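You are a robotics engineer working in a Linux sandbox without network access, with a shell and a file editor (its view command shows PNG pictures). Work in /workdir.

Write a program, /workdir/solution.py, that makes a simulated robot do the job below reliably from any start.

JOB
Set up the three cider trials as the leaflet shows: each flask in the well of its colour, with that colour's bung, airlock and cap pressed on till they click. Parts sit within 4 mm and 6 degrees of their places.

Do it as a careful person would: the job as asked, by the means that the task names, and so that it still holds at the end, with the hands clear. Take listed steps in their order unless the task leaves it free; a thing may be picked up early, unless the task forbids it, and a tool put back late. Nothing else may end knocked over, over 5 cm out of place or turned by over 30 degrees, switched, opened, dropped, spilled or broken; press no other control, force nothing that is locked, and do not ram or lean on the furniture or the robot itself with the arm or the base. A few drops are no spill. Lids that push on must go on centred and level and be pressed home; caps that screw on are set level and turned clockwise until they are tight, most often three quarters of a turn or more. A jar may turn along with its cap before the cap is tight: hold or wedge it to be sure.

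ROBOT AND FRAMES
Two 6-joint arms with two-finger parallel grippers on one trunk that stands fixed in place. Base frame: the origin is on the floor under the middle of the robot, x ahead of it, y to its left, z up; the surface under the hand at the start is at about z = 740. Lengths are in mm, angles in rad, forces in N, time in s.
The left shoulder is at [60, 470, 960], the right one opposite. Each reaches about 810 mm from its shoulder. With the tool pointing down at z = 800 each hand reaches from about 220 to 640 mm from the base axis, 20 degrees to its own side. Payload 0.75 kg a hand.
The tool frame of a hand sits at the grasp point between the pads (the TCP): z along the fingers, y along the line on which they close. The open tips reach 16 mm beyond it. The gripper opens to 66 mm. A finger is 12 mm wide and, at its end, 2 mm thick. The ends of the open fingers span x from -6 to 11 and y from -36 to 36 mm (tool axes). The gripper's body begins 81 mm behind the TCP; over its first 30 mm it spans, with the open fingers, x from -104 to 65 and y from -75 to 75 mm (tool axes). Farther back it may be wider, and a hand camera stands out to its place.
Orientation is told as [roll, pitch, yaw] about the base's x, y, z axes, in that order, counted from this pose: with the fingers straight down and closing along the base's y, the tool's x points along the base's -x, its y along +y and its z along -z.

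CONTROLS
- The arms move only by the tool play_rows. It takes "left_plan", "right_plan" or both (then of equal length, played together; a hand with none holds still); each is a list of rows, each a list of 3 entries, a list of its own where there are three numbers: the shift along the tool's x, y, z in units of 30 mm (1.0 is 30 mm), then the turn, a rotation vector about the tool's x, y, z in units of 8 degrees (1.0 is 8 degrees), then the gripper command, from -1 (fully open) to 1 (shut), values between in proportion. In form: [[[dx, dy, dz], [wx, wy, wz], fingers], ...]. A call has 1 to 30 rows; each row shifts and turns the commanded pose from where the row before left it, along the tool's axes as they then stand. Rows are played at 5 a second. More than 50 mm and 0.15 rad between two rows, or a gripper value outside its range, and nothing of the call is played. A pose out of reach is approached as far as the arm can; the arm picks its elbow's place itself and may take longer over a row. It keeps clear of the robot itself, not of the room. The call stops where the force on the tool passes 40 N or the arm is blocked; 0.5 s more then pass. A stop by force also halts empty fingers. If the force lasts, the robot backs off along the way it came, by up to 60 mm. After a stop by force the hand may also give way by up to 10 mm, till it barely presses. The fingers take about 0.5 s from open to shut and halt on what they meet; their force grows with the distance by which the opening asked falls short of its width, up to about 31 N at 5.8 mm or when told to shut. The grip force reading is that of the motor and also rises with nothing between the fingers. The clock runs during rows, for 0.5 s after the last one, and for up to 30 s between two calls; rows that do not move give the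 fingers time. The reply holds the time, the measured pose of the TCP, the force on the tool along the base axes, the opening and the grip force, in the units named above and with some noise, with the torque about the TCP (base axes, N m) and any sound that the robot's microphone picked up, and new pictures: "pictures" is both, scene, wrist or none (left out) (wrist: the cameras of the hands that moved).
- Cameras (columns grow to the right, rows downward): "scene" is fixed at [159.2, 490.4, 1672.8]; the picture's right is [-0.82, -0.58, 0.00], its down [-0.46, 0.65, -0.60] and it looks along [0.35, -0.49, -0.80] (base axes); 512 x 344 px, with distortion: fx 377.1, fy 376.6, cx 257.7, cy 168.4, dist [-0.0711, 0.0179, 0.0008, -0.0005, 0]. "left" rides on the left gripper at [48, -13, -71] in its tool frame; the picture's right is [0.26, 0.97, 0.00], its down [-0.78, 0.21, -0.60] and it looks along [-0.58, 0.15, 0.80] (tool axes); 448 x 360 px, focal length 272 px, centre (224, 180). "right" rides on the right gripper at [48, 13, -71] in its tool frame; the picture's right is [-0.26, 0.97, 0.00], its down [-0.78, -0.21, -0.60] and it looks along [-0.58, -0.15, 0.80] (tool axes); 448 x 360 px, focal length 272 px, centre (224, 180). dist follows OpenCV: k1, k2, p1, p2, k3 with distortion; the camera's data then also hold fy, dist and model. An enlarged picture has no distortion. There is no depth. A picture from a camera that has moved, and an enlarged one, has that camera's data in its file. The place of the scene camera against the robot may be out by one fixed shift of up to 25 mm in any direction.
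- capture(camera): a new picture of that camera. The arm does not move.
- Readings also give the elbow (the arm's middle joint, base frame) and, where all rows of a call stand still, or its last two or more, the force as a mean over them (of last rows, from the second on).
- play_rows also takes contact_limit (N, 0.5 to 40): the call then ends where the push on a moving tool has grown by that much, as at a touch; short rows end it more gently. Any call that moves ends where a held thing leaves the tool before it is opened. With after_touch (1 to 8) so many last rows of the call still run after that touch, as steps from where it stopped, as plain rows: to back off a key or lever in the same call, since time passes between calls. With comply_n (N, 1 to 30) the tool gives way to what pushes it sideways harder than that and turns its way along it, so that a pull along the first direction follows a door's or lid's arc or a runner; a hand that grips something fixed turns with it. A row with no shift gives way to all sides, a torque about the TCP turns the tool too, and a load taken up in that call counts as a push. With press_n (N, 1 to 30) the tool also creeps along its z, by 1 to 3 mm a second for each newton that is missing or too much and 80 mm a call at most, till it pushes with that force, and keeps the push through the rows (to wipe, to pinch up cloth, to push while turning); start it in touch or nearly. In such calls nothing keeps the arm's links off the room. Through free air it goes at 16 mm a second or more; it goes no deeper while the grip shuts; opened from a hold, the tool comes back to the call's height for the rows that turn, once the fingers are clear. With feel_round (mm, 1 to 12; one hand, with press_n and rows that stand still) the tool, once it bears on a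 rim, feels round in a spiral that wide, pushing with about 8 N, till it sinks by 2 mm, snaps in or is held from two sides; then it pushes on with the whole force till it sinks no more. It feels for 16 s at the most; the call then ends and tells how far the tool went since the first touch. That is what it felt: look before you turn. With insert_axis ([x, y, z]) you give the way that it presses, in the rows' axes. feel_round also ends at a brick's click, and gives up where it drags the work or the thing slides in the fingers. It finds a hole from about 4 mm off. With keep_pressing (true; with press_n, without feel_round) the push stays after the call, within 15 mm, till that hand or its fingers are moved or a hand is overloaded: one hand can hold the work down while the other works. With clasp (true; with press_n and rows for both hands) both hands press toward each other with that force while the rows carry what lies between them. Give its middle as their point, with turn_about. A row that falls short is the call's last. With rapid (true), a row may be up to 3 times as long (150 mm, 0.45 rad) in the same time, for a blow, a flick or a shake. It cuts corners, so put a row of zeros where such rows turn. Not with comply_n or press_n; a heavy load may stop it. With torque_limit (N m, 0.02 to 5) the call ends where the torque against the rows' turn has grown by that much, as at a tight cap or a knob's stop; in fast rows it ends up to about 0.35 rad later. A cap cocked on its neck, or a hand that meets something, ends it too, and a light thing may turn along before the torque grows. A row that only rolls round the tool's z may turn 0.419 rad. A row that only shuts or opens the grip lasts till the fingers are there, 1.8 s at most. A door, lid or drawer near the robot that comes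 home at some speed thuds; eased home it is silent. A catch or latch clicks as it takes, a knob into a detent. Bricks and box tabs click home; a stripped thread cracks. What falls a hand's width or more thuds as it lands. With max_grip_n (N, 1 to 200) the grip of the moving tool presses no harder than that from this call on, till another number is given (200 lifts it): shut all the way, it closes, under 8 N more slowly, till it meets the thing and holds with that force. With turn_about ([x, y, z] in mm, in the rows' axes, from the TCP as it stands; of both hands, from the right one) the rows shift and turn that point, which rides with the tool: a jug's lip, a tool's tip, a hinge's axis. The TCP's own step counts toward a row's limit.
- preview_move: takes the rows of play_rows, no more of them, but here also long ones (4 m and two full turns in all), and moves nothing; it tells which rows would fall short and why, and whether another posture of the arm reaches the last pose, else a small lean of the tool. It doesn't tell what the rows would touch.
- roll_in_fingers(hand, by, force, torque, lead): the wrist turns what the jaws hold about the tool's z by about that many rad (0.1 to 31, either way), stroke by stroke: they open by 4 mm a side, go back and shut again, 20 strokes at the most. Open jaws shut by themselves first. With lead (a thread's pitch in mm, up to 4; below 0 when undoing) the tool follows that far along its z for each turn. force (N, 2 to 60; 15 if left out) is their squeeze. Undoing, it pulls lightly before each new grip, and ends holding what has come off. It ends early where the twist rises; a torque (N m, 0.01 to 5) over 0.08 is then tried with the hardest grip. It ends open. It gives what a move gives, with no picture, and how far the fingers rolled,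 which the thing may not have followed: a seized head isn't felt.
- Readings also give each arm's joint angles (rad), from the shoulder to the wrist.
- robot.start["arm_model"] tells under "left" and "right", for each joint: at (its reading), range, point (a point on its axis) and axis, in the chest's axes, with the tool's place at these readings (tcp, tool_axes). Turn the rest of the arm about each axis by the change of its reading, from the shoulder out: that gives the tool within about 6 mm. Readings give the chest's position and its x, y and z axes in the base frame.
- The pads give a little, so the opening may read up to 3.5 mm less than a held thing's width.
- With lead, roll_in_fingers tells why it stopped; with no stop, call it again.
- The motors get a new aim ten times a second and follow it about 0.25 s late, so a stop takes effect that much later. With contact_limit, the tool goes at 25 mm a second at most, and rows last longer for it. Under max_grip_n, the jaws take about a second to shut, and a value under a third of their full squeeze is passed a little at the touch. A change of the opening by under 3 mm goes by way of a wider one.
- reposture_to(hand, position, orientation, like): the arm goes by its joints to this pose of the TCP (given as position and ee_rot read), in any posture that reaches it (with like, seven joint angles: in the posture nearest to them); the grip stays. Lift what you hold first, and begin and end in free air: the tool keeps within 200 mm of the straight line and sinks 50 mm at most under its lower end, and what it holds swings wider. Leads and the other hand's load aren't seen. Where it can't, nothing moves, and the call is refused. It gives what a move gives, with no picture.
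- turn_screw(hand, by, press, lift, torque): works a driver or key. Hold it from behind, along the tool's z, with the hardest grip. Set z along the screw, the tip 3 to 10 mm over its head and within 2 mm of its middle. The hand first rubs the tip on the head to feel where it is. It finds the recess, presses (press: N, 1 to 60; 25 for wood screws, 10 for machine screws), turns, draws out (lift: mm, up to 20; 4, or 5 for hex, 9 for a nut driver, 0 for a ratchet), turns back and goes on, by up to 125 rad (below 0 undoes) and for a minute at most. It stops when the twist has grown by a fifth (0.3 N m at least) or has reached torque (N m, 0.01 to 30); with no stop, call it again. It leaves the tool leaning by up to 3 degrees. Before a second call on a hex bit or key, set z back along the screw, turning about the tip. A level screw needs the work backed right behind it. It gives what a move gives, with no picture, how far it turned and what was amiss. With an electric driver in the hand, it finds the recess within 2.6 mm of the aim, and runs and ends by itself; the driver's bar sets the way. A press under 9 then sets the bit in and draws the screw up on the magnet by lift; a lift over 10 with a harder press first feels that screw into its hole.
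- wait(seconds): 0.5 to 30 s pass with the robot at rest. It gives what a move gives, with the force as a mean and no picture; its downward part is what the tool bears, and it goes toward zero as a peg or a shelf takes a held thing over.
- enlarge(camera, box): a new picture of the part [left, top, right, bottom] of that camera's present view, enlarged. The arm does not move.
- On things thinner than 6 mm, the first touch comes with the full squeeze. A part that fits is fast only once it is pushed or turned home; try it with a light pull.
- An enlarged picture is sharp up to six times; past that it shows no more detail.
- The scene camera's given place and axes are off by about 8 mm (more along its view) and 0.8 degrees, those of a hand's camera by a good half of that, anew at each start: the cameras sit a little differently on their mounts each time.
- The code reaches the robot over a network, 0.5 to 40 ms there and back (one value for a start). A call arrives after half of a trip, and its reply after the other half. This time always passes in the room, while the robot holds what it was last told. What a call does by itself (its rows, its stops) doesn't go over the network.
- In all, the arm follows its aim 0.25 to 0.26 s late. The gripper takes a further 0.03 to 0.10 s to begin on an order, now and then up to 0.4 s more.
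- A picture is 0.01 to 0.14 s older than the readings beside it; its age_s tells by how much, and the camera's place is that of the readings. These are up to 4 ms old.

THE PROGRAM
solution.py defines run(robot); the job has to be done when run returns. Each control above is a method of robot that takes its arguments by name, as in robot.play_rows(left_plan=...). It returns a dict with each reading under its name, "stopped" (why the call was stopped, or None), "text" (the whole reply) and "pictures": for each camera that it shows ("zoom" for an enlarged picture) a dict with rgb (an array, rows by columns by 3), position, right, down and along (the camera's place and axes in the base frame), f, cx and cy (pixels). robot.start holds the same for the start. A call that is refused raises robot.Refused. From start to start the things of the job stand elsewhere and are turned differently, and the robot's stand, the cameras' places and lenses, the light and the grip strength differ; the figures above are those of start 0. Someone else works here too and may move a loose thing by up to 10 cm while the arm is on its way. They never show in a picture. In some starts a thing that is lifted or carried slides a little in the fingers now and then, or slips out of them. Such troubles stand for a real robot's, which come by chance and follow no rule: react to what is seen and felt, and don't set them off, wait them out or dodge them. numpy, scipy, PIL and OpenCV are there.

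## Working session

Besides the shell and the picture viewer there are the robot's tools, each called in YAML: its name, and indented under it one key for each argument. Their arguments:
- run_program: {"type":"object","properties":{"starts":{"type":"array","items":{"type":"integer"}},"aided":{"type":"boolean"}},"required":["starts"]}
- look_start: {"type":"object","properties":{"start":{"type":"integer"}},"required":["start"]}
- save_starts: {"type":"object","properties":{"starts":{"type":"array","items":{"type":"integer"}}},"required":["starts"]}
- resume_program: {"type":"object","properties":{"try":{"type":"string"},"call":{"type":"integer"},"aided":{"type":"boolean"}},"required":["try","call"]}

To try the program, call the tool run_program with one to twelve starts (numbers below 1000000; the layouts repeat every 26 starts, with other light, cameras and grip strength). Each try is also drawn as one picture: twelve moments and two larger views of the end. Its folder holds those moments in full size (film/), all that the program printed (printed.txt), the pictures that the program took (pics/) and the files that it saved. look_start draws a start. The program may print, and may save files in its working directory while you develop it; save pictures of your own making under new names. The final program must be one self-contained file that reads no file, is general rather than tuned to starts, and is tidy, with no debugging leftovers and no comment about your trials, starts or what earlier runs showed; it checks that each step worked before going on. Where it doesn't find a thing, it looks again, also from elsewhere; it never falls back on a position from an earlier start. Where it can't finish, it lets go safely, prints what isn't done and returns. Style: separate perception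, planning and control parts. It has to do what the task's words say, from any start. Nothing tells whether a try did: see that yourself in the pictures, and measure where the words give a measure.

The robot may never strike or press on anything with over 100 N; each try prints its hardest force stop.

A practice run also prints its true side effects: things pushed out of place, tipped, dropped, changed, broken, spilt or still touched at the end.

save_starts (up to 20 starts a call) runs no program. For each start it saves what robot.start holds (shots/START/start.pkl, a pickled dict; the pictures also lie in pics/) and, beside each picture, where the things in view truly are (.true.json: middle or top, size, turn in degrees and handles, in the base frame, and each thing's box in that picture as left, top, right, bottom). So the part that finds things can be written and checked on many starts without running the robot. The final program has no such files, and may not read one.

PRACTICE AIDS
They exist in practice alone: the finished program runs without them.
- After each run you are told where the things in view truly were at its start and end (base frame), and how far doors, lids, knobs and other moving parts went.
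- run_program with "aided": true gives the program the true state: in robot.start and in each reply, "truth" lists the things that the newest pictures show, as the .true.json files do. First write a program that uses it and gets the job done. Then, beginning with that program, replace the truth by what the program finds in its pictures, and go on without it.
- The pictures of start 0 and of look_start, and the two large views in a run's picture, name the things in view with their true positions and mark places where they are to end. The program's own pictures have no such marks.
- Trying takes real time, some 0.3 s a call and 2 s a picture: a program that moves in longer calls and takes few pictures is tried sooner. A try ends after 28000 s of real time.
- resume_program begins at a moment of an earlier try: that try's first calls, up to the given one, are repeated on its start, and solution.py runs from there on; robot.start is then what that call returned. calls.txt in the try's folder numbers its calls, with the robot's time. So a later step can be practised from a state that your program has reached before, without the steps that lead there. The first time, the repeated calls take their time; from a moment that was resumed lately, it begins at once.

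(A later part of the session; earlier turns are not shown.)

```bash
cd /workdir && cat src/b_perception.py
```

```text
# ======================================================================================
# Perception
# ======================================================================================

class Lens:
    """How a camera's view maps to its picture."""

    def __init__(self, data):
        self.focal, self.centre = data["f"], np.array([data["cx"], data["cy"]])
        self.size = np.array(data["rgb"].shape[1::-1])

    def project(self, camera, points):
        local = (points - camera[:3, 3]) @ camera[:3, :3]
        return self.centre + self.focal * local[..., :2] / np.maximum(local[..., 2:], 1.0)

    def rays(self, camera, pixels):
        flat = (np.atleast_2d(pixels) - self.centre) / self.focal
        return np.column_stack([flat, np.ones(len(flat))]) @ camera[:3, :3].T

    def on_plane(self, camera, pixel, z):
        """Where the pixel's ray meets the level plane, or None."""
        ray = self.rays(camera, pixel)[0]
        length = (z - camera[2, 3]) / min(ray[2], -1e-6)
        return camera[:3, 3] + ray * length if 0 < length < 1200 else None

    def contains(self, pixels, border=3):
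        return np.all((pixels > border) & (pixels < self.size - border), axis=-1)


class Picture(Lens):
    """A hand camera's picture, with the arms' states when it was taken."""

    def __init__(self, hand, data, states):
        super().__init__(data)
        self.hand, self.states, self.rgb = hand, states, data["rgb"]

    def sort_colours(self, gains):
        """Makes a mask and a map of strength for each colour, and laxer masks for the lettered labels."""
        smooth = cv2.GaussianBlur((self.rgb * (gains / np.float32(255))).astype(np.float32), (0, 0), 0.6)
        hue, saturation, self.value = cv2.split(cv2.cvtColor(smooth, cv2.COLOR_RGB2HSV))

        def mask(first_hue, last_hue, least_saturation):
            in_range = (hue - first_hue) % 360 < (last_hue - first_hue) % 360
            return (in_range & (saturation > least_saturation) & (self.value > 0.1)).astype(np.uint8)

        self.masks = {"red": mask(340, 13, 0.38), "green": mask(80, 165, 0.22), "blue": mask(200, 245, 0.36),
                      "wood": mask(18, 44, 0.26), "foam": mask(28, 75, 0.1)}
        labels = {"red": mask(320, 13, 0.2), "green": mask(72, 175, 0.12), "blue": mask(195, 290, 0.2)}
        self.labels = {colour: labels[colour] & cv2.dilate(self.masks[colour], np.ones((21, 21))) for colour in COLOURS}
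        r, g, b = cv2.split(smooth)
        self.strength = {"red": r - 2 * g + b, "green": 2 * g - r - b, "blue": b - (r + g) / 2, "wood": r - b}


def sample(image, pixels):
    return ndimage.map_coordinates(image, [pixels[..., 1] - 0.5, pixels[..., 0] - 0.5],
                                   order=1, mode="nearest", output=np.float32)


def white_balance(images):
    """Gains that make the table grey."""
    pixels = np.vstack([image[::4, ::4].reshape(-1, 3) for image in images]).astype(np.float32)
    top = pixels.max(axis=1)
    grey = np.median(pixels[(np.ptp(pixels, axis=1) < 0.25 * top) & (top > 80) & (top < 245)], axis=0)
    return np.nan_to_num(grey.mean() / grey, nan=1.0)


def find_edges(mask, strength, pixels, normals, reach):
    """How far along each outward normal the mask ends, and whether it does so within reach."""
    steps = np.arange(-reach - 2, reach + 2.01, 0.5)
    lines = pixels[:, None] + normals[:, None] * steps[None, :, None]
    inside = sample(mask, lines) > 0.5
    leaves = (inside[:, :-1] & ~inside[:, 1:])[:, 4:-4]
    nearest = np.where(leaves, np.abs(steps[4:-5] + 0.25), np.inf).argmin(axis=1) + 4
    window = nearest[:, None] + np.arange(-4, 5)
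    fall = np.take_along_axis(-np.diff(sample(strength, lines), axis=1), window, axis=1)
    weight = np.maximum(fall, 0) ** 2 + 1e-9
    return (weight * (steps[window] + 0.25)).sum(axis=1) / weight.sum(axis=1), leaves.any(axis=1)


def polygon_normals(polygon):
    """Outward normals of a convex polygon's sides."""
    sides = np.roll(polygon, -1, axis=0) - polygon
    normals = np.column_stack([sides[:, 1], -sides[:, 0]])
    normals /= np.linalg.norm(normals, axis=1, keepdims=True) + 1e-9
    return normals * np.sign((normals * (polygon - polygon.mean(axis=0))).sum())


def hull_order(pixels):
    return cv2.convexHull(pixels.astype(np.float32), returnPoints=False)[:, 0]


def covered(hull_pixels, pixels, margin):
    """Which pixels lie within the margin of the convex hull of the others."""
    polygon = hull_pixels[hull_order(hull_pixels)]
    normals = polygon_normals(polygon)
    return (pixels @ normals.T - (polygon * normals).sum(axis=1)).max(axis=1) < margin


def silhouette(sections, project):
    """Points on the outline of a union of convex sections, with its normals in the picture."""
    images = [project(section) for section in sections]
    all_points, all_normals = [], []
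    for section, image in zip(sections, images):
        order = hull_order(image)
        corners, polygon = section[order], image[order]
        lengths = np.linalg.norm(np.roll(polygon, -1, axis=0) - polygon, axis=1) + 1e-9
        run = np.concatenate([[0], np.cumsum(lengths)])
        stations = np.linspace(0, run[-1], int(np.clip(run[-1] / 2, 16, 64)), endpoint=False)
        side = np.searchsorted(run, stations, "right") - 1
        share = ((stations - run[side]) / lengths[side])[:, None]
        points = corners[side] * (1 - share) + np.roll(corners, -1, axis=0)[side] * share
        free = np.ones(len(points), bool)
        for neighbour in images:
            if neighbour is not image:
                free &= ~covered(neighbour, project(points), 0.7)
        all_points.append(points[free])
        all_normals.append(polygon_normals(polygon)[side][free])
    return np.vstack(all_points), np.vstack(all_normals)


def ring_outline(project):
    """Both edges of a well's painted ring."""
    inner, outer = (circle(radius, 0, 40) for radius in RING_RADII)
    normals = [polygon_normals(project(edge)) for edge in (inner, outer)]
    normals = [n + np.roll(n, 1, axis=0) for n in normals]
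    normals = np.vstack([-normals[0], normals[1]])
    return np.vstack([inner, outer]), normals / (np.linalg.norm(normals, axis=1, keepdims=True) + 1e-9)


def band_outline(project, eye):
    """The edges of that side of a flask's label which faces the eye."""
    half = np.arccos(min(BAND_RADIUS / max(norm(eye[:2]), 1.0), 0.99))
    low, high = BAND_HEIGHTS

    def on_band(angle, z):
        angle, z = np.broadcast_arrays(azimuth_of(eye) + angle, z)
        return np.column_stack([BAND_RADIUS * np.cos(angle), BAND_RADIUS * np.sin(angle), z])

    arc, post = np.linspace(-0.85, 0.85, 24) * half, np.linspace(low + 3, high - 3, 7)
    edges = [(on_band(arc, z), on_band(arc + 0.02, z), on_band(arc, (low + high) / 2)) for z in (low, high)]
    edges += [(on_band(a, post), on_band(a, post + 1), on_band(a * 0.7, post)) for a in (-half, half)]
    points, ahead, inward = (np.vstack(part) for part in zip(*edges))
    along = project(ahead) - project(points)
    normals = np.column_stack([along[:, 1], -along[:, 0]]) / (np.linalg.norm(along, axis=1)[:, None] + 1e-9)
    return points, normals * np.sign((normals * (project(points) - project(inward))).sum(axis=1))[:, None]


@dataclass
class Scene:
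    """What can keep a thing's outline from being seen: solids, and parts of its own colour."""
    solids: list
    same_colour: list = field(default_factory=list)


def outline(kind, pose, picture, camera, scene):
    """The outline of a thing's coloured parts: local points, normals, and which are in sight."""
    def project(local):
        return picture.project(camera, transform(pose, local))

    eye = transform(inverse(pose), camera[:3, 3])
    if kind == "well":
        points, normals = ring_outline(project)
    elif kind == "flask":
        points, normals = band_outline(project, eye)
    else:
        points, normals = silhouette(SHAPES[kind].marks, project)
    pixels, placed = project(points), transform(pose, points)
    in_sight = picture.contains(pixels) & ((placed - camera[:3, 3]) @ camera[:3, 2] > 20)
    if kind == "airlock":
        in_sight &= ~SHAPES[kind].body[-1].hides(eye, points, 0.3)
    ray = placed.mean(axis=0) - camera[:3, 3]
    spread = np.linalg.norm(points - points.mean(axis=0), axis=1).max()
    for solid in scene.solids:
        towards = solid.centre - camera[:3, 3]
        if norm(towards - ray * np.clip(towards @ ray / (ray @ ray), 0, 1)) < solid.radius + spread + 2:
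            in_sight &= ~solid.hides(camera[:3, 3], placed, 0.5)
    for mark in scene.same_colour:
        if np.all((mark - camera[:3, 3]) @ camera[:3, 2] > 20):
            in_sight &= ~covered(picture.project(camera, mark), pixels, 2.0)
    return points, normals, in_sight


def nudged(pose, change):
    """The pose shifted in its parent's frame and tipped about its own x and y."""
    return make_pose(pose[:3, 3] + change[:3], pose[:3, :3] @ rotation([change[3], change[4], 0]))


@dataclass
class Sighting:
    """A shape fitted to a picture, with the edges that bear it out."""
    kind: str
    colour: str
    pose: np.ndarray
    points: np.ndarray
    normals: np.ndarray
    edges: np.ndarray
    scale: float
    swelling: float
    in_sight: float
    match: float
    vividness: float

    @property
    def convincing(self):
        return (self.match > (0.6 if self.kind == "flask" else 0.8) and self.in_sight > 0.5
                and abs(self.swelling) < 0.8 + 0.6 * self.scale)

    @property
    def score(self):
        return self.match + 0.25 * self.in_sight + self.vividness


def fit_outline(kind, colour, guess, spread, reach, picture, camera, scene):
    """Moves the guess, within about its spread, till its outline lies on the picture's edges."""
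    middle = transform(guess, SHAPES[kind].marks[-1].mean(axis=0))
    depth = (middle - camera[:3, 3]) @ camera[:3, 2]
    if depth < 40:
        return None
    scale = picture.focal / depth
    mask = picture.labels[colour] if kind == "flask" else picture.masks[colour]
    if kind in ("flask", "stand"):
        mask = cv2.morphologyEx(mask, cv2.MORPH_CLOSE, np.ones((int(3 * scale) * 2 + 3,) * 2, np.uint8))
    tolerance = max(1.3, (1.6 if kind in ("flask", "stand") else 0.9) * scale)
    reaches = np.geomspace(max(reach * scale, 2 * tolerance), 1.5 * tolerance, 6)
    change, spread = np.zeros(6), np.append(spread, 0.6 + 0.3 * scale)
    for step, span in enumerate([*reaches, tolerance]):
        pose = nudged(guess, change)
        points, normals, in_sight = outline(kind, pose, picture, camera, scene)
        if in_sight.sum() < 8:
            return None
        points, normals = points[in_sight], normals[in_sight]
        pixels = picture.project(camera, transform(pose, points))
        offsets, found = find_edges(mask, picture.strength[colour], pixels + normals * change[5], normals, span)
        if found.sum() < 8:
            return None
        if step == len(reaches):
            break
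        slopes = np.column_stack([
            ((picture.project(camera, transform(nudged(guess, change + d), points)) - pixels)
             * normals).sum(axis=1) / d.sum() for d in np.diag([0.1, 0.1, 0.1, 1e-3, 1e-3, 0])[:5]]
            + [np.ones(len(points))])
        weights = found / (1 + (offsets / (0.5 * span)) ** 2) * 24 / len(points) / (0.2 * span) ** 2
        normal = slopes.T @ (slopes * weights[:, None]) + np.diag(spread ** -2.0)
        change += np.linalg.solve(normal, slopes.T @ (weights * offsets) - change / spread ** 2)
    found &= np.abs(offsets) < tolerance
    edges = pixels + normals * (offsets + change[5])[:, None]
    vividness = sample(picture.strength[colour], edges - normals * 2.5 * scale).mean()
    return Sighting(kind, colour, pose, points[found], normals[found], edges[found],
                    scale, change[5], in_sight.mean(), found.mean(), vividness)


def top_has_hole(sighting, picture, camera):
    """Whether the middle of a round part's top is darker than the rest of it; None if unclear."""
    height = SHAPES[sighting.kind].height
    if angle_between(sighting.pose[:3, 2], camera[:3, 3] - sighting.pose[:3, 3]) > 68 * DEG:
        return None
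    middle, rim = (sample(picture.value, picture.project(camera, transform(sighting.pose, ring)))
                   for ring in (revolved([(1, height), (3, height)]), circle(11, height, 16)))
    return bool(np.percentile(middle, 25) < 0.8 * np.median(rim))


def shows_foam(sighting, picture, camera):
    """Whether the foam on the cider is where a sighted flask would have it."""
    pixels = picture.project(camera, transform(sighting.pose, revolved([(14, FOAM_HEIGHT), (28, FOAM_HEIGHT)])))
    return (sample(picture.masks["foam"], pixels) * picture.contains(pixels)).mean() > 0.45


def resting_pose(kind, position, azimuth=0.0):
    axes = lying(azimuth) if kind in LYING_KINDS else np.eye(3)
    return make_pose([position[0], position[1], TABLE + REST_HEIGHT[kind]], axes)


def is_lying(pose):
    return abs(pose[2, 2]) < 0.7


def resting_spread(pose, across, height, tilt):
    return np.array([across, across, height, tilt, 0.5 if is_lying(pose) else tilt])


def on_table(position):
    return all(low < value < high for value, (low, high) in zip(position, TABLE_AREA))


def template_guesses(kind, mask, picture, camera):
    """Places where the mask, seen from above, looks most like a well's ring or like the stand."""
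    cell = 3.0
    xs, ys = (np.arange(low, high, cell) for low, high in TABLE_AREA)
    z = TABLE + REST_HEIGHT[kind] + (7 if kind == "stand" else 0)
    grid = np.stack(np.meshgrid(xs, ys, [z], indexing="ij"), axis=-1)[:, :, 0]
    pixels = picture.project(camera, grid)
    above = sample(mask, pixels) * picture.contains(pixels)
    u, v = np.mgrid[-36:37, -36:37] * cell
    guesses = []
    for azimuth in np.arange(0, np.pi, 10 * DEG) if kind == "stand" else [0.0]:
        if kind == "stand":
            c, s = np.cos(azimuth), np.sin(azimuth)
            beyond = np.maximum(np.abs(u * c + v * s) - 85, np.abs(v * c - u * s) - 26)
        else:
            beyond = np.abs(np.hypot(u, v) - np.mean(RING_RADII)) - 4
        core, surround = beyond < 0, (beyond > 6) & (beyond < 18)
        response = cv2.filter2D(above, -1, (core / core.sum() - surround / surround.sum()).astype(np.float32))
        i, j = np.unravel_index(response.argmax(), response.shape)
        guesses.append((response[i, j], resting_pose(kind, (xs[i], ys[j]), azimuth)))
    strength, pose = max(guesses, key=lambda guess: guess[0])
    return [pose] if strength > (0.5 if kind == "stand" else 0.15) else []


def blob_guesses(kind, mask, picture, camera):
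    """Poses on the table in which a thing of this kind could explain a patch of the mask."""
    middle = {"flask": np.mean(BAND_HEIGHTS), "bung": 22, "airlock": 16, "cap": 11}[kind]
    least, most = {"flask": (200, 4000), "bung": (350, 3000), "airlock": (70, 2500), "cap": (350, 3000)}[kind]
    if kind == "flask":
        mask = cv2.morphologyEx(mask, cv2.MORPH_CLOSE, np.ones((5, 5), np.uint8))
    count, labels, stats, centroids = cv2.connectedComponentsWithStats(mask)
    guesses = []
    for label in np.nonzero(stats[1:, cv2.CC_STAT_AREA] >= 20)[0] + 1:
        spot = picture.on_plane(camera, centroids[label] + 0.5, TABLE + middle)
        if spot is None or not on_table(spot):
            continue
        scale = picture.focal / ((spot - camera[:3, 3]) @ camera[:3, 2])
        area = stats[label, cv2.CC_STAT_AREA] / scale ** 2
        if not least < area < most:
            continue
        if kind == "flask":
            away = turn_z(azimuth_of(spot - camera[:3, 3]))
            guesses += [resting_pose(kind, spot + away @ [28, side, 0]) for side in (0, -22, 22)]
            continue
        depth = cv2.distanceTransform((labels == label).astype(np.uint8), cv2.DIST_L2, 5) / scale
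        for _ in range(3):
            row, column = np.unravel_index(depth.argmax(), depth.shape)
            spot = picture.on_plane(camera, [column + 0.5, row + 0.5], TABLE + middle)
            if spot is None or depth.max() < (3 if kind == "airlock" else 9):
                break
            if kind != "airlock":
                guesses.append(resting_pose(kind, spot))
            elif depth.max() < 13:
                guesses += [resting_pose(kind, spot - 21 * lying(azimuth)[:, 2], azimuth)
                            for azimuth in np.arange(8) * np.pi / 4]
                guesses.append(make_pose(picture.on_plane(camera, [column, row], TABLE + 22) - 18 * UP))
            cv2.circle(depth, (int(column), int(row)), int(max(24, 1.6 * depth.max()) * scale), 0, -1)
    return guesses


def finger_edges(darkest, picture, mount, reach):
    """Outline points of the open fingertips in the tool frame, their normals and their edges."""
    points, normals = [], []
    for frame in finger_frames(picture.states[picture.hand].opening):
        tip, tip_normals = silhouette([transform(frame, FINGER_END)], lambda p: picture.project(mount, p))
        near_end = tip[:, 2] > -14
        points.append(tip[near_end])
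        normals.append(tip_normals[near_end])
    points, normals = np.vstack(points), np.vstack(normals)
    pixels = picture.project(mount, points)
    level = cv2.threshold((darkest * 255).clip(0, 255).astype(np.uint8), 0, 255, cv2.THRESH_OTSU)[0] / 255
    offsets, found = find_edges((darkest < level).astype(np.uint8), -darkest, pixels, normals, reach)
    found &= picture.contains(pixels)
    return points[found], normals[found], (pixels + normals * offsets[:, None])[found]




def triangulate(shots):
    """Points in space from the features that pairs of pictures share; shots are (picture, camera)."""
    sift, matcher = cv2.SIFT_create(), cv2.BFMatcher()
    features = []
    for picture, camera in shots:
        keys, descriptors = sift.detectAndCompute(cv2.cvtColor(picture.rgb, cv2.COLOR_RGB2GRAY), None)
        if len(keys) > 10:
            rays = picture.rays(camera, np.array([key.pt for key in keys]) + 0.5)
            features.append((camera[:3, 3], rays / np.linalg.norm(rays, axis=1, keepdims=True), descriptors))
    points = []
    for (eye_a, rays_a, seen_a), (eye_b, rays_b, seen_b) in itertools.combinations(features, 2):
        for best, second in matcher.knnMatch(seen_a, seen_b, k=2):
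            a, b = rays_a[best.queryIdx], rays_b[best.trainIdx]
            if best.distance < 0.8 * second.distance and a @ b < np.cos(8 * DEG):
                lengths = np.linalg.solve([[1, -a @ b], [a @ b, -1]], [(eye_b - eye_a) @ a, (eye_b - eye_a) @ b])
                ends = eye_a + a * lengths[0], eye_b + b * lengths[1]
                if lengths.min() > 120 and norm(ends[0] - ends[1]) < 5:
                    points.append(np.mean(ends, axis=0))
    return np.reshape(points, (-1, 3))


def find_leaflet(points):
    """The leaning sheet on which most of the raised points lie, as a solid, or None."""
    points = points[(points[:, 2] > TABLE + 15) & (points[:, 2] < TABLE + LEAFLET_HEIGHT)]
    if len(points) < 15:
        return None
    fits = []
    for yaw in np.arange(-35, 35.1, 0.5) * DEG:
        local = points @ turn_z(yaw)
        feet = local[:, 0] - (local[:, 2] - TABLE) * np.tan(LEAFLET_LEAN)
        votes = np.exp(-0.5 * ((feet[:, None] - feet) / 4) ** 2)
        on_sheet = votes[votes.sum(axis=1).argmax()] > 0.2
        fits.append((votes.sum(axis=1).max(), yaw, np.median(feet[on_sheet]), local[on_sheet, 1]))
    strength, yaw, foot, along = max(fits, key=lambda fit: fit[0])
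    if strength < 12:
        return None
    within = (along > along[:, None] - 5) & (along < along[:, None] + LEAFLET_WIDTH - 15)
    first, last = np.percentile(along[within[within.sum(axis=1).argmax()]], [2, 98])
    sides = (min(last + 15 - LEAFLET_WIDTH, first - 15), max(first - 15 + LEAFLET_WIDTH, last + 15))
    top = box((foot + LEAFLET_HEIGHT * np.tan(LEAFLET_LEAN),), sides, (TABLE + LEAFLET_HEIGHT,))
    return Solid(np.vstack([box((foot, foot + LEAFLET_DEPTH), sides, (TABLE,)), top]) @ turn_z(yaw).T)
```

```bash
cd /workdir && cat src/c_world.py
```

```text
class Filter:
    """An iterated Kalman filter over blocks of numbers."""

    def __init__(self):
        self.x, self.cov = np.zeros(0), np.zeros((0, 0))

    def add(self, spread):
        block = np.arange(len(self.x), len(self.x) + len(spread))
        self.x = np.pad(self.x, (0, len(spread)))
        self.cov = np.pad(self.cov, (0, len(spread)))
        self.fade(block, 0.0, spread)
        return block

    def fade(self, block, keep, spread):
        """Keeps that share of what is known of a block and lets the rest start anew."""
        self.x[block] *= keep
        self.cov[block] *= keep
        self.cov[:, block] *= keep
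        self.cov[block, block] += (1 - keep ** 2) * np.square(spread)

    def slopes(self, function, active, x):
        value = function(x)
        columns = []
        for index in active:
            moved = x.copy()
            moved[index] += 1e-4
            columns.append((function(moved) - value) / 1e-4)
        return value, np.column_stack(columns)

    def derive(self, block, function, active, spread):
        """Makes a block a function of the active numbers, plus fresh noise."""
        value, slopes = self.slopes(function, active, self.x)
        step = np.eye(len(self.x))
        step[block] = 0
        step[np.ix_(block, active)] = slopes
        self.x[block] = value
        self.cov = step @ self.cov @ step.T
        self.cov[block, block] += np.square(spread)

    def update(self, residuals, active, gate=np.inf):
        """Takes in whitened residuals unless they contradict what is known by more than the gate."""
        prior = self.cov[np.ix_(active, active)]
        weight = np.linalg.inv(prior)
        change, x = np.zeros(len(active)), self.x.copy()
        for _ in range(3):
            value, slopes = self.slopes(residuals, active, x)
            posterior = np.linalg.inv(weight + slopes.T @ slopes)
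            change = posterior @ slopes.T @ (slopes @ change - value)
            x[active] = self.x[active] + change
        if change @ weight @ change > gate:
            return False
        gain = self.cov[:, active] @ weight
        self.x += gain @ change
        self.cov += gain @ (posterior - prior) @ gain.T
        self.cov = (self.cov + self.cov.T) / 2
        return True


@dataclass
class ArmState:
    """What an arm's motors read, and the mass that it carries."""
    q: np.ndarray
    opening: float
    torques: np.ndarray


class ArmModel:
    """Where a hand and its camera truly are, given the readings and the filter's numbers."""

    DRIFT = np.array([1.3, 1.3, 1.3, 0.25 * DEG, 0.25 * DEG, 0.25 * DEG])

    def __init__(self, kinematics, lens, mount, estimate):
        self.kinematics, self.lens, self.nominal_mount, self.estimate = kinematics, lens, mount, estimate
        self.gains = np.ones(3)
        self.offsets = estimate.add(np.array([0.6, 0.6, 0.8, 2.5, 2.5, 2.5]) * DEG)
        self.flex = estimate.add([1e-5, 0.002, 0.002, 0.012, 0.012, 1e-5])
        self.drift = estimate.add(self.DRIFT)
        self.fingers = estimate.add([1.0, 1.0, 1.0])
        self.mounting = estimate.add([4, 4, 4, 0.4 * DEG, 0.4 * DEG, 0.4 * DEG])
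        self.numbers = np.arange(self.offsets[0], self.mounting[-1] + 1)
        self.state = None

    def take(self, state):
        """Takes a new reading; the part of the error that no joint explains fades with travel."""
        if self.state is not None:
            travel = np.abs(state.q - self.state.q).sum() / 1.2
            travel += np.abs(state.torques - self.state.torques).sum() / 8
            self.estimate.fade(self.drift, np.exp(-travel), self.DRIFT)
        self.state = state

    def tool(self, x=None):
        x, state = self.estimate.x if x is None else x, self.state
        pose = self.kinematics.forward(state.q + x[self.offsets] + x[self.flex] * state.torques)
        drift = x[self.drift]
        return make_pose(transform(pose, x[self.fingers]) + drift[:3], rotation(drift[3:]) @ pose[:3, :3])

    def mount(self, x=None):
        change = (self.estimate.x if x is None else x)[self.mounting]
        return make_pose(self.nominal_mount[:3, 3] + change[:3], rotation(change[3:]) @ self.nominal_mount[:3, :3])

    def camera(self, x=None):
        return self.tool(x) @ self.mount(x)

    def posture(self, tools):
        """True postures for the poses; NaN where the arm should not go."""
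        q = self.kinematics.solve(tools)
        return np.where(self.kinematics.allows(q - self.estimate.x[self.offsets])[..., None], q, np.nan)

    def reading_for(self, tool, load):
        """The joint readings with which the hand will truly be at the pose."""
        x = self.estimate.x
        axes = rotation(-x[self.drift][3:]) @ tool[:3, :3]
        q = self.kinematics.solve(make_pose(tool[:3, 3] - x[self.drift][:3] - axes @ x[self.fingers], axes))
        return q - x[self.offsets] - x[self.flex] * self.kinematics.gravity(q, load)


@dataclass(eq=False)
class Thing:
    """A thing of the job. Its place is None (unknown), "table", "stack" or the hand that holds it."""
    kind: str
    colour: str
    numbers: np.ndarray
    base: np.ndarray = None
    place: str = None
    last_seen: np.ndarray = None
    trust: int = 0
    clicked: bool = False

    @property
    def shape(self):
        return SHAPES[self.kind]

    @property
    def is_fast(self):
        return self.clicked and self.place == "stack"

    def __str__(self):
        return f"{self.colour} {self.kind}"


class World:
    """All that is known of the arms and the things, kept up to date from the pictures."""

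    def __init__(self, start):
        self.estimate = Filter()
        self.arms = {}
        for hand in HANDS:
            kinematics = Kinematics(start["arm_model"][hand], np.array(start["chest position"]))
            data = start["pictures"][hand]
            axes = Rotation.from_matrix(np.column_stack([data["right"], data["down"], data["along"]]))
            mount = inverse(read_pose(start, hand)) @ make_pose(data["position"], axes.as_matrix())
            self.arms[hand] = ArmModel(kinematics, Lens(data), mount, self.estimate)
        names = [(kind, colour) for kind in ("well",) + STACK for colour in COLOURS] + [("stand", "wood")]
        self.things = {name: Thing(*name, self.estimate.add(np.ones(5))) for name in names}
        self.leaflet = None

    # ---- where things are

    def known(self, *kinds):
        return [t for t in self.things.values() if t.place and (not kinds or t.kind in kinds)]

    def held_by(self, hand):
        return next((t for t in self.things.values() if t.place == hand), None)

    def load(self, hand):
        held = self.held_by(hand)
        return held.shape.mass if held else 0.0

    def support(self, thing):
        """The thing on which this one is to sit."""
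        return self.things[(("well",) + STACK)[STACK.index(thing.kind)], thing.colour]

    def local_pose(self, thing, x=None):
        return nudged(thing.base, (self.estimate.x if x is None else x)[thing.numbers])

    def pose(self, thing, x=None):
        if thing.is_fast:
            return self.seat(thing, x)
        local = self.local_pose(thing, x)
        return self.arms[thing.place].tool(x) @ local if thing.place in HANDS else local

    def numbers(self, thing):
        """The filter's numbers on which the thing's pose depends."""
        if thing.is_fast:
            return self.numbers(self.support(thing))
        return np.union1d(thing.numbers, self.arms[thing.place].numbers) if thing.place in HANDS else thing.numbers

    def seat(self, thing, x=None):
        """The pose of the thing when it is home, on its support or where that is to be."""
        below = self.support(thing)
        under = self.pose(below, x) if below.kind == "well" or below.place == "stack" else self.seat(below, x)
        return make_pose(transform(under, UP * SEAT_HEIGHT[thing.kind]), under[:3, :3])

    def off_seat(self, thing):
        return self.pose(thing)[:3, 3] - self.seat(thing)[:3, 3]

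    def mark_centre(self, thing):
        return transform(self.pose(thing), thing.shape.marks[-1].mean(axis=0))

    def solids_of(self, thing, pose=None):
        pose = self.pose(thing) if pose is None else pose
        return [solid.at(pose) for solid in thing.shape.body]

    def rack(self):
        wells = [self.pose(well)[:3, 3] for well in self.known("well")]
        if len(wells) < 2:
            return []
        axes = turn_z(azimuth_of(wells[-1] - wells[-2]))
        sides = (-RACK_REACH, RACK_REACH)
        around = box(sides, sides, (-RACK_HEIGHT, -1.5)) @ axes.T
        return [Solid(np.vstack([well * [1, 1, 0] + (TABLE + RACK_HEIGHT) * UP + around for well in wells]))]

    def furniture(self):
        return self.rack() + ([self.leaflet] if self.leaflet else [])

    def arm_solids(self, hand):
        arm = self.arms[hand]
        return (finger_solids(arm.tool(), arm.state.opening) + [solid.at(arm.tool()) for solid in HAND_BODY]
                + [arm.kinematics.forearm_solid(arm.state.q)])

    def scene_for(self, thing, hand, tool=None):
        """What may hide the thing from a hand's camera."""
        arm = self.arms[hand]
        solids = self.furniture() + self.arm_solids(other(hand))
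        solids += finger_solids(arm.tool() if tool is None else tool, arm.state.opening)
        marks = []
        for neighbour in self.known():
            if neighbour is not thing:
                solids += self.solids_of(neighbour)
                if neighbour.colour == thing.colour and neighbour.kind not in ("well", "flask"):
                    marks += [transform(self.pose(neighbour), mark) for mark in neighbour.shape.marks]
        return Scene(solids, marks)

    # ---- changes of place

    def carry_over(self, thing, place, source, active, spread):
        """Gives the thing the source's pose, and an uncertainty that follows the source's."""
        base = source(self.estimate.x)

        def change(x):
            after = source(x)
            return np.concatenate([after[:3, 3] - base[:3, 3], rotation_vector(inverse(base) @ after)[:2]])

        self.estimate.derive(thing.numbers, change, active, spread)
        thing.place, thing.base = place, base

    def loosen(self, thing, changes):
        """Allows for independent changes of a thing's pose, one in each row."""
        self.estimate.cov[np.ix_(thing.numbers, thing.numbers)] += changes.T @ changes

    def may_have_slid(self, thing, shift, turn):
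        """A held thing can slide along the pads and swing about the line between them."""
        swing = turn * np.append(np.cross([0, 1, 0], self.local_pose(thing)[:3, 3]), [0, 1])
        self.loosen(thing, np.vstack([np.diag([shift, 0, shift, 0, 0]), swing]))

    def may_have_shifted(self, colour):
        """A flask has some play in its well."""
        self.loosen(self.things["flask", colour], np.diag([1.0, 1.0, 0, 0.1 * DEG, 0.1 * DEG]))

    def grasped(self, thing, hand):
        """The fingers have shut on the thing: they centre it and set its axis square to them."""
        arm = self.arms[hand]
        before = inverse(arm.tool()) @ self.pose(thing)
        spin = make_pose(axes=turn_z(np.arctan2(-before[1, 0], before[1, 1])))
        self.carry_over(thing, hand, lambda x: inverse(arm.tool(x)) @ self.pose(thing, x) @ spin,
                        np.union1d(arm.numbers, thing.numbers), [0.7, 10, 0.7, 0.3, 1.5 * DEG])
        self.estimate.update(lambda x: self.local_pose(thing, x)[1, 2:] / [0.6 * DEG, 0.4], thing.numbers)

    def released(self, thing, place):
        """The thing has been let go of where the hand held it, on the table or on its stack."""
        pose = self.pose(thing)
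        spin = make_pose(axes=turn_z(np.arctan2(-pose[2, 0], pose[2, 1]) if is_lying(pose) else 0.0))
        self.carry_over(thing, place, lambda x: self.pose(thing, x) @ spin, self.numbers(thing),
                        [2, 2, 3, 3 * DEG, 3 * DEG])
        thing.trust = 2
        if not thing.is_fast:
            height = TABLE + REST_HEIGHT[thing.kind] if place == "table" else self.seat(thing)[2, 3]
            tipping = [2] if is_lying(pose) else [0, 1]
            self.estimate.update(lambda x: np.append(self.pose(thing, x)[2, tipping] / (0.2 * DEG),
                                                     (self.pose(thing, x)[2, 3] - height) / 0.6), thing.numbers)

    def lost(self, thing):
        thing.last_seen, thing.place, thing.clicked = self.pose(thing)[:3, 3], None, False
        thing.last_seen[2] = TABLE

    # ---- pictures

    @contextlib.contextmanager
    def looking_back(self):
        """Lets the arms be put where they were for earlier pictures, and brings them back after."""
        now = {hand: arm.state for hand, arm in self.arms.items()}
        yield
        self.recall(now)

    def recall(self, states):
        for hand, state in states.items():
            self.arms[hand].take(state)

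    def review(self, pictures, things=None):
        with self.looking_back():
            for picture in pictures:
                self.recall(picture.states)
                self.observe(picture, things)

    def calibrate_camera(self, pictures):
        """Finds a camera's colour cast, and its place on the hand from the fingers, which stay dark."""
        first, arm = pictures[0], self.arms[pictures[0].hand]
        arm.gains = white_balance([picture.rgb for picture in pictures])
        darkest = cv2.GaussianBlur(np.max([p.rgb for p in pictures], axis=(0, 3)) / np.float32(255), (0, 0), 0.6)
        before = self.estimate.x.copy(), self.estimate.cov.copy()
        for reach in (40, 30, 20, 12, 8, 5, 3, 2):
            points, normals, edges = finger_edges(darkest, first, arm.mount(), reach)
            self.estimate.x, self.estimate.cov = before[0].copy(), before[1].copy()
            self.estimate.update(
                lambda x: ((first.project(arm.mount(x), points) - edges) * normals).sum(axis=1) / (0.3 * reach),
                arm.mounting)

    def locate_leaflet(self, pictures):
        shots = []
        with self.looking_back():
            for picture in pictures:
                self.recall(picture.states)
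                shots.append((picture, self.arms[picture.hand].camera()))
        self.leaflet = find_leaflet(triangulate(shots))

    def fuse(self, thing, sighting, picture, gate):
        """Takes a sighting into the filter. An outline's errors are far from independent."""
        arm, count = self.arms[picture.hand], len(sighting.points)
        noise = np.hypot(0.5, 0.25 * sighting.scale) * np.sqrt(max(count / 12, 1))
        swelling = np.hypot(0.4, 0.25 * sighting.scale)
        common = 1 - 1 / np.sqrt(1 + count * (swelling / noise) ** 2)
        turn = self.pose(thing)[:3, :3].T @ sighting.pose[:3, :3]
        points = sighting.points @ (shortest_turn(turn[:, 2], UP) @ turn).T

        def residuals(x):
            pixels = picture.project(arm.camera(x), transform(self.pose(thing, x), points))
            off = ((pixels - sighting.edges) * sighting.normals).sum(axis=1)
            return (off - common * off.mean()) / noise

        return self.estimate.update(residuals, np.union1d(arm.numbers, self.numbers(thing)), gate)

    def spread_in(self, thing, picture):
        """How far the thing may be from where the picture's camera expects it."""
        arm, pose = self.arms[picture.hand], self.pose(thing)
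        camera = arm.camera()

        def change(x):
            seen = camera @ inverse(arm.camera(x)) @ self.pose(thing, x)
            return np.concatenate([seen[:3, 3] - pose[:3, 3], rotation_vector(inverse(pose) @ seen)[:2]])

        active = np.union1d(arm.numbers, self.numbers(thing))
        slopes = self.estimate.slopes(change, active, self.estimate.x)[1]
        return np.sqrt(np.diag(slopes @ self.estimate.cov[np.ix_(active, active)] @ slopes.T))

    def share_in_sight(self, thing, hand, tool=None, lens=None):
        """How much of a thing's outline a hand's camera should see."""
        arm = self.arms[hand]
        camera = (arm.tool() if tool is None else tool) @ arm.mount()
        scene = self.scene_for(thing, hand, tool)
        return outline(thing.kind, self.pose(thing), lens or arm.lens, camera, scene)[2].mean()

    def track(self, thing, picture):
        """The thing's outline near where it should be, or None."""
        spread = 1.5 * self.spread_in(thing, picture) + [1, 1, 1, 0.01, 0.01]
        sighting = fit_outline(thing.kind, thing.colour, self.pose(thing), spread, np.clip(2 * spread[:3].max(), 4, 20),
                               picture, self.arms[picture.hand].camera(), self.scene_for(thing, picture.hand))
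        return sighting if sighting and sighting.match > 0.7 and sighting.in_sight > 0.25 else None

    def fits_in(self, thing, pose):
        """Whether a thing could lie there without cutting into anything that is as sure to be there."""
        if thing.kind == "well":
            return on_table(pose[:3, 3])
        skin = transform(pose, thing.shape.skin)
        neighbours = self.known("flask") if thing.kind == "flask" else self.known()
        solids = self.furniture() + [solid for neighbour in neighbours if neighbour is not thing
                                     for solid in self.solids_of(neighbour)]
        return on_table(pose[:3, 3]) and all(solid.distance(skin).min() > -7 for solid in solids)

    def candidates(self, thing, picture):
        """Sightings, good or poor, of what may be the thing anywhere on the table; the best first."""
        arm = self.arms[picture.hand]
        camera, scene = arm.camera(), self.scene_for(thing, picture.hand)
        mask = picture.masks[thing.colour].copy()
        for mark in scene.same_colour + (
                [solid.corners for solid in self.rack()] if thing.kind == "stand" else []):
            if np.all((mark - camera[:3, 3]) @ camera[:3, 2] > 20):
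                corners = picture.project(camera, mark)
                cv2.fillConvexPoly(mask, corners[hull_order(corners)].astype(np.int32), 0)
        guesses = template_guesses if thing.kind in ("well", "stand") else blob_guesses
        doubt = 3 if thing.kind == "well" else 1
        reach = {"flask": 20, "stand": 14, "airlock": 7}.get(thing.kind, 10)
        sightings = []
        for guess in guesses(thing.kind, mask, picture, camera):
            spread = resting_spread(guess, 20, 4 * doubt, 1.5 * DEG * doubt)
            sighting = fit_outline(thing.kind, thing.colour, guess, spread, reach, picture, camera, scene)
            if not sighting or not self.fits_in(thing, sighting.pose):
                continue
            if thing.kind in ("bung", "cap") and top_has_hole(sighting, picture, camera) is (thing.kind == "cap"):
                continue
            if thing.kind == "flask" and not shows_foam(sighting, picture, camera):
                continue
            sightings.append(sighting)
        return sorted(sightings, key=lambda sighting: -sighting.score)

    def discover(self, thing, sighting, picture):
        """Takes a thing as resting on the table where it was sighted."""
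        if thing.place == "table" and angle_between(sighting.pose[:3, 2], self.pose(thing)[:3, 2]) < 0.3:
            if self.fuse(thing, sighting, picture, gate=25):
                return True
        thing.place, thing.base = "table", resting_pose(thing.kind, sighting.pose[:3, 3], azimuth_of(sighting.pose[:3, 2]))
        height, tilt = (1.0, 2 * DEG) if thing.kind == "airlock" else (0.4, 0.2 * DEG)
        if is_lying(thing.base) != is_lying(sighting.pose):
            thing.base, height = make_pose(sighting.pose[:3, 3]), 5.0
        self.estimate.fade(thing.numbers, 0.0, resting_spread(thing.base, 30, height, tilt))
        if not self.fuse(thing, sighting, picture, gate=40):
            self.lost(thing)
            return False
        thing.trust = 0
        for neighbour in self.known(*STACK[1:]) if thing.kind == "flask" else ():
            if neighbour.place == "table" and not self.fits_in(neighbour, self.pose(neighbour)):
                self.lost(neighbour)
        return True

    def observe(self, picture, things=None):
        """Updates what the picture shows; tells for each thing if it was seen, missing or out of sight (None)."""
        picture.sort_colours(self.arms[picture.hand].gains)
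        things = list(self.things.values()) if things is None else things
        result, doubtful = dict.fromkeys(things), [thing for thing in things if not thing.place]
        for thing in [thing for thing in things if thing.place]:
            expected = self.share_in_sight(thing, picture.hand, lens=picture)
            if expected < 0.3:
                continue
            sighting = self.track(thing, picture)
            if sighting and self.fuse(thing, sighting, picture, gate=40):
                result[thing] = True
            elif expected > 0.6:
                result[thing] = False
                if thing.place == "table":
                    doubtful.append(thing)
        for thing in doubtful:
            found = next((sighting for sighting in self.candidates(thing, picture) if sighting.convincing), None)
            if found:
                result[thing] = self.discover(thing, found, picture)
        for thing, seen in result.items():
            if seen is not None and thing.place:
                thing.trust = min(thing.trust + (1 if seen else -1), 3)
                if thing.trust <= 0 and thing.place == "table":
                    self.lost(thing)
        return result


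def read_pose(reply, hand):
    axes = Rotation.from_euler("xyz", reply[f"{hand}_ee_rot"]).as_matrix() @ FINGERS_DOWN
    return make_pose(reply[f"{hand}_position"], axes)
```

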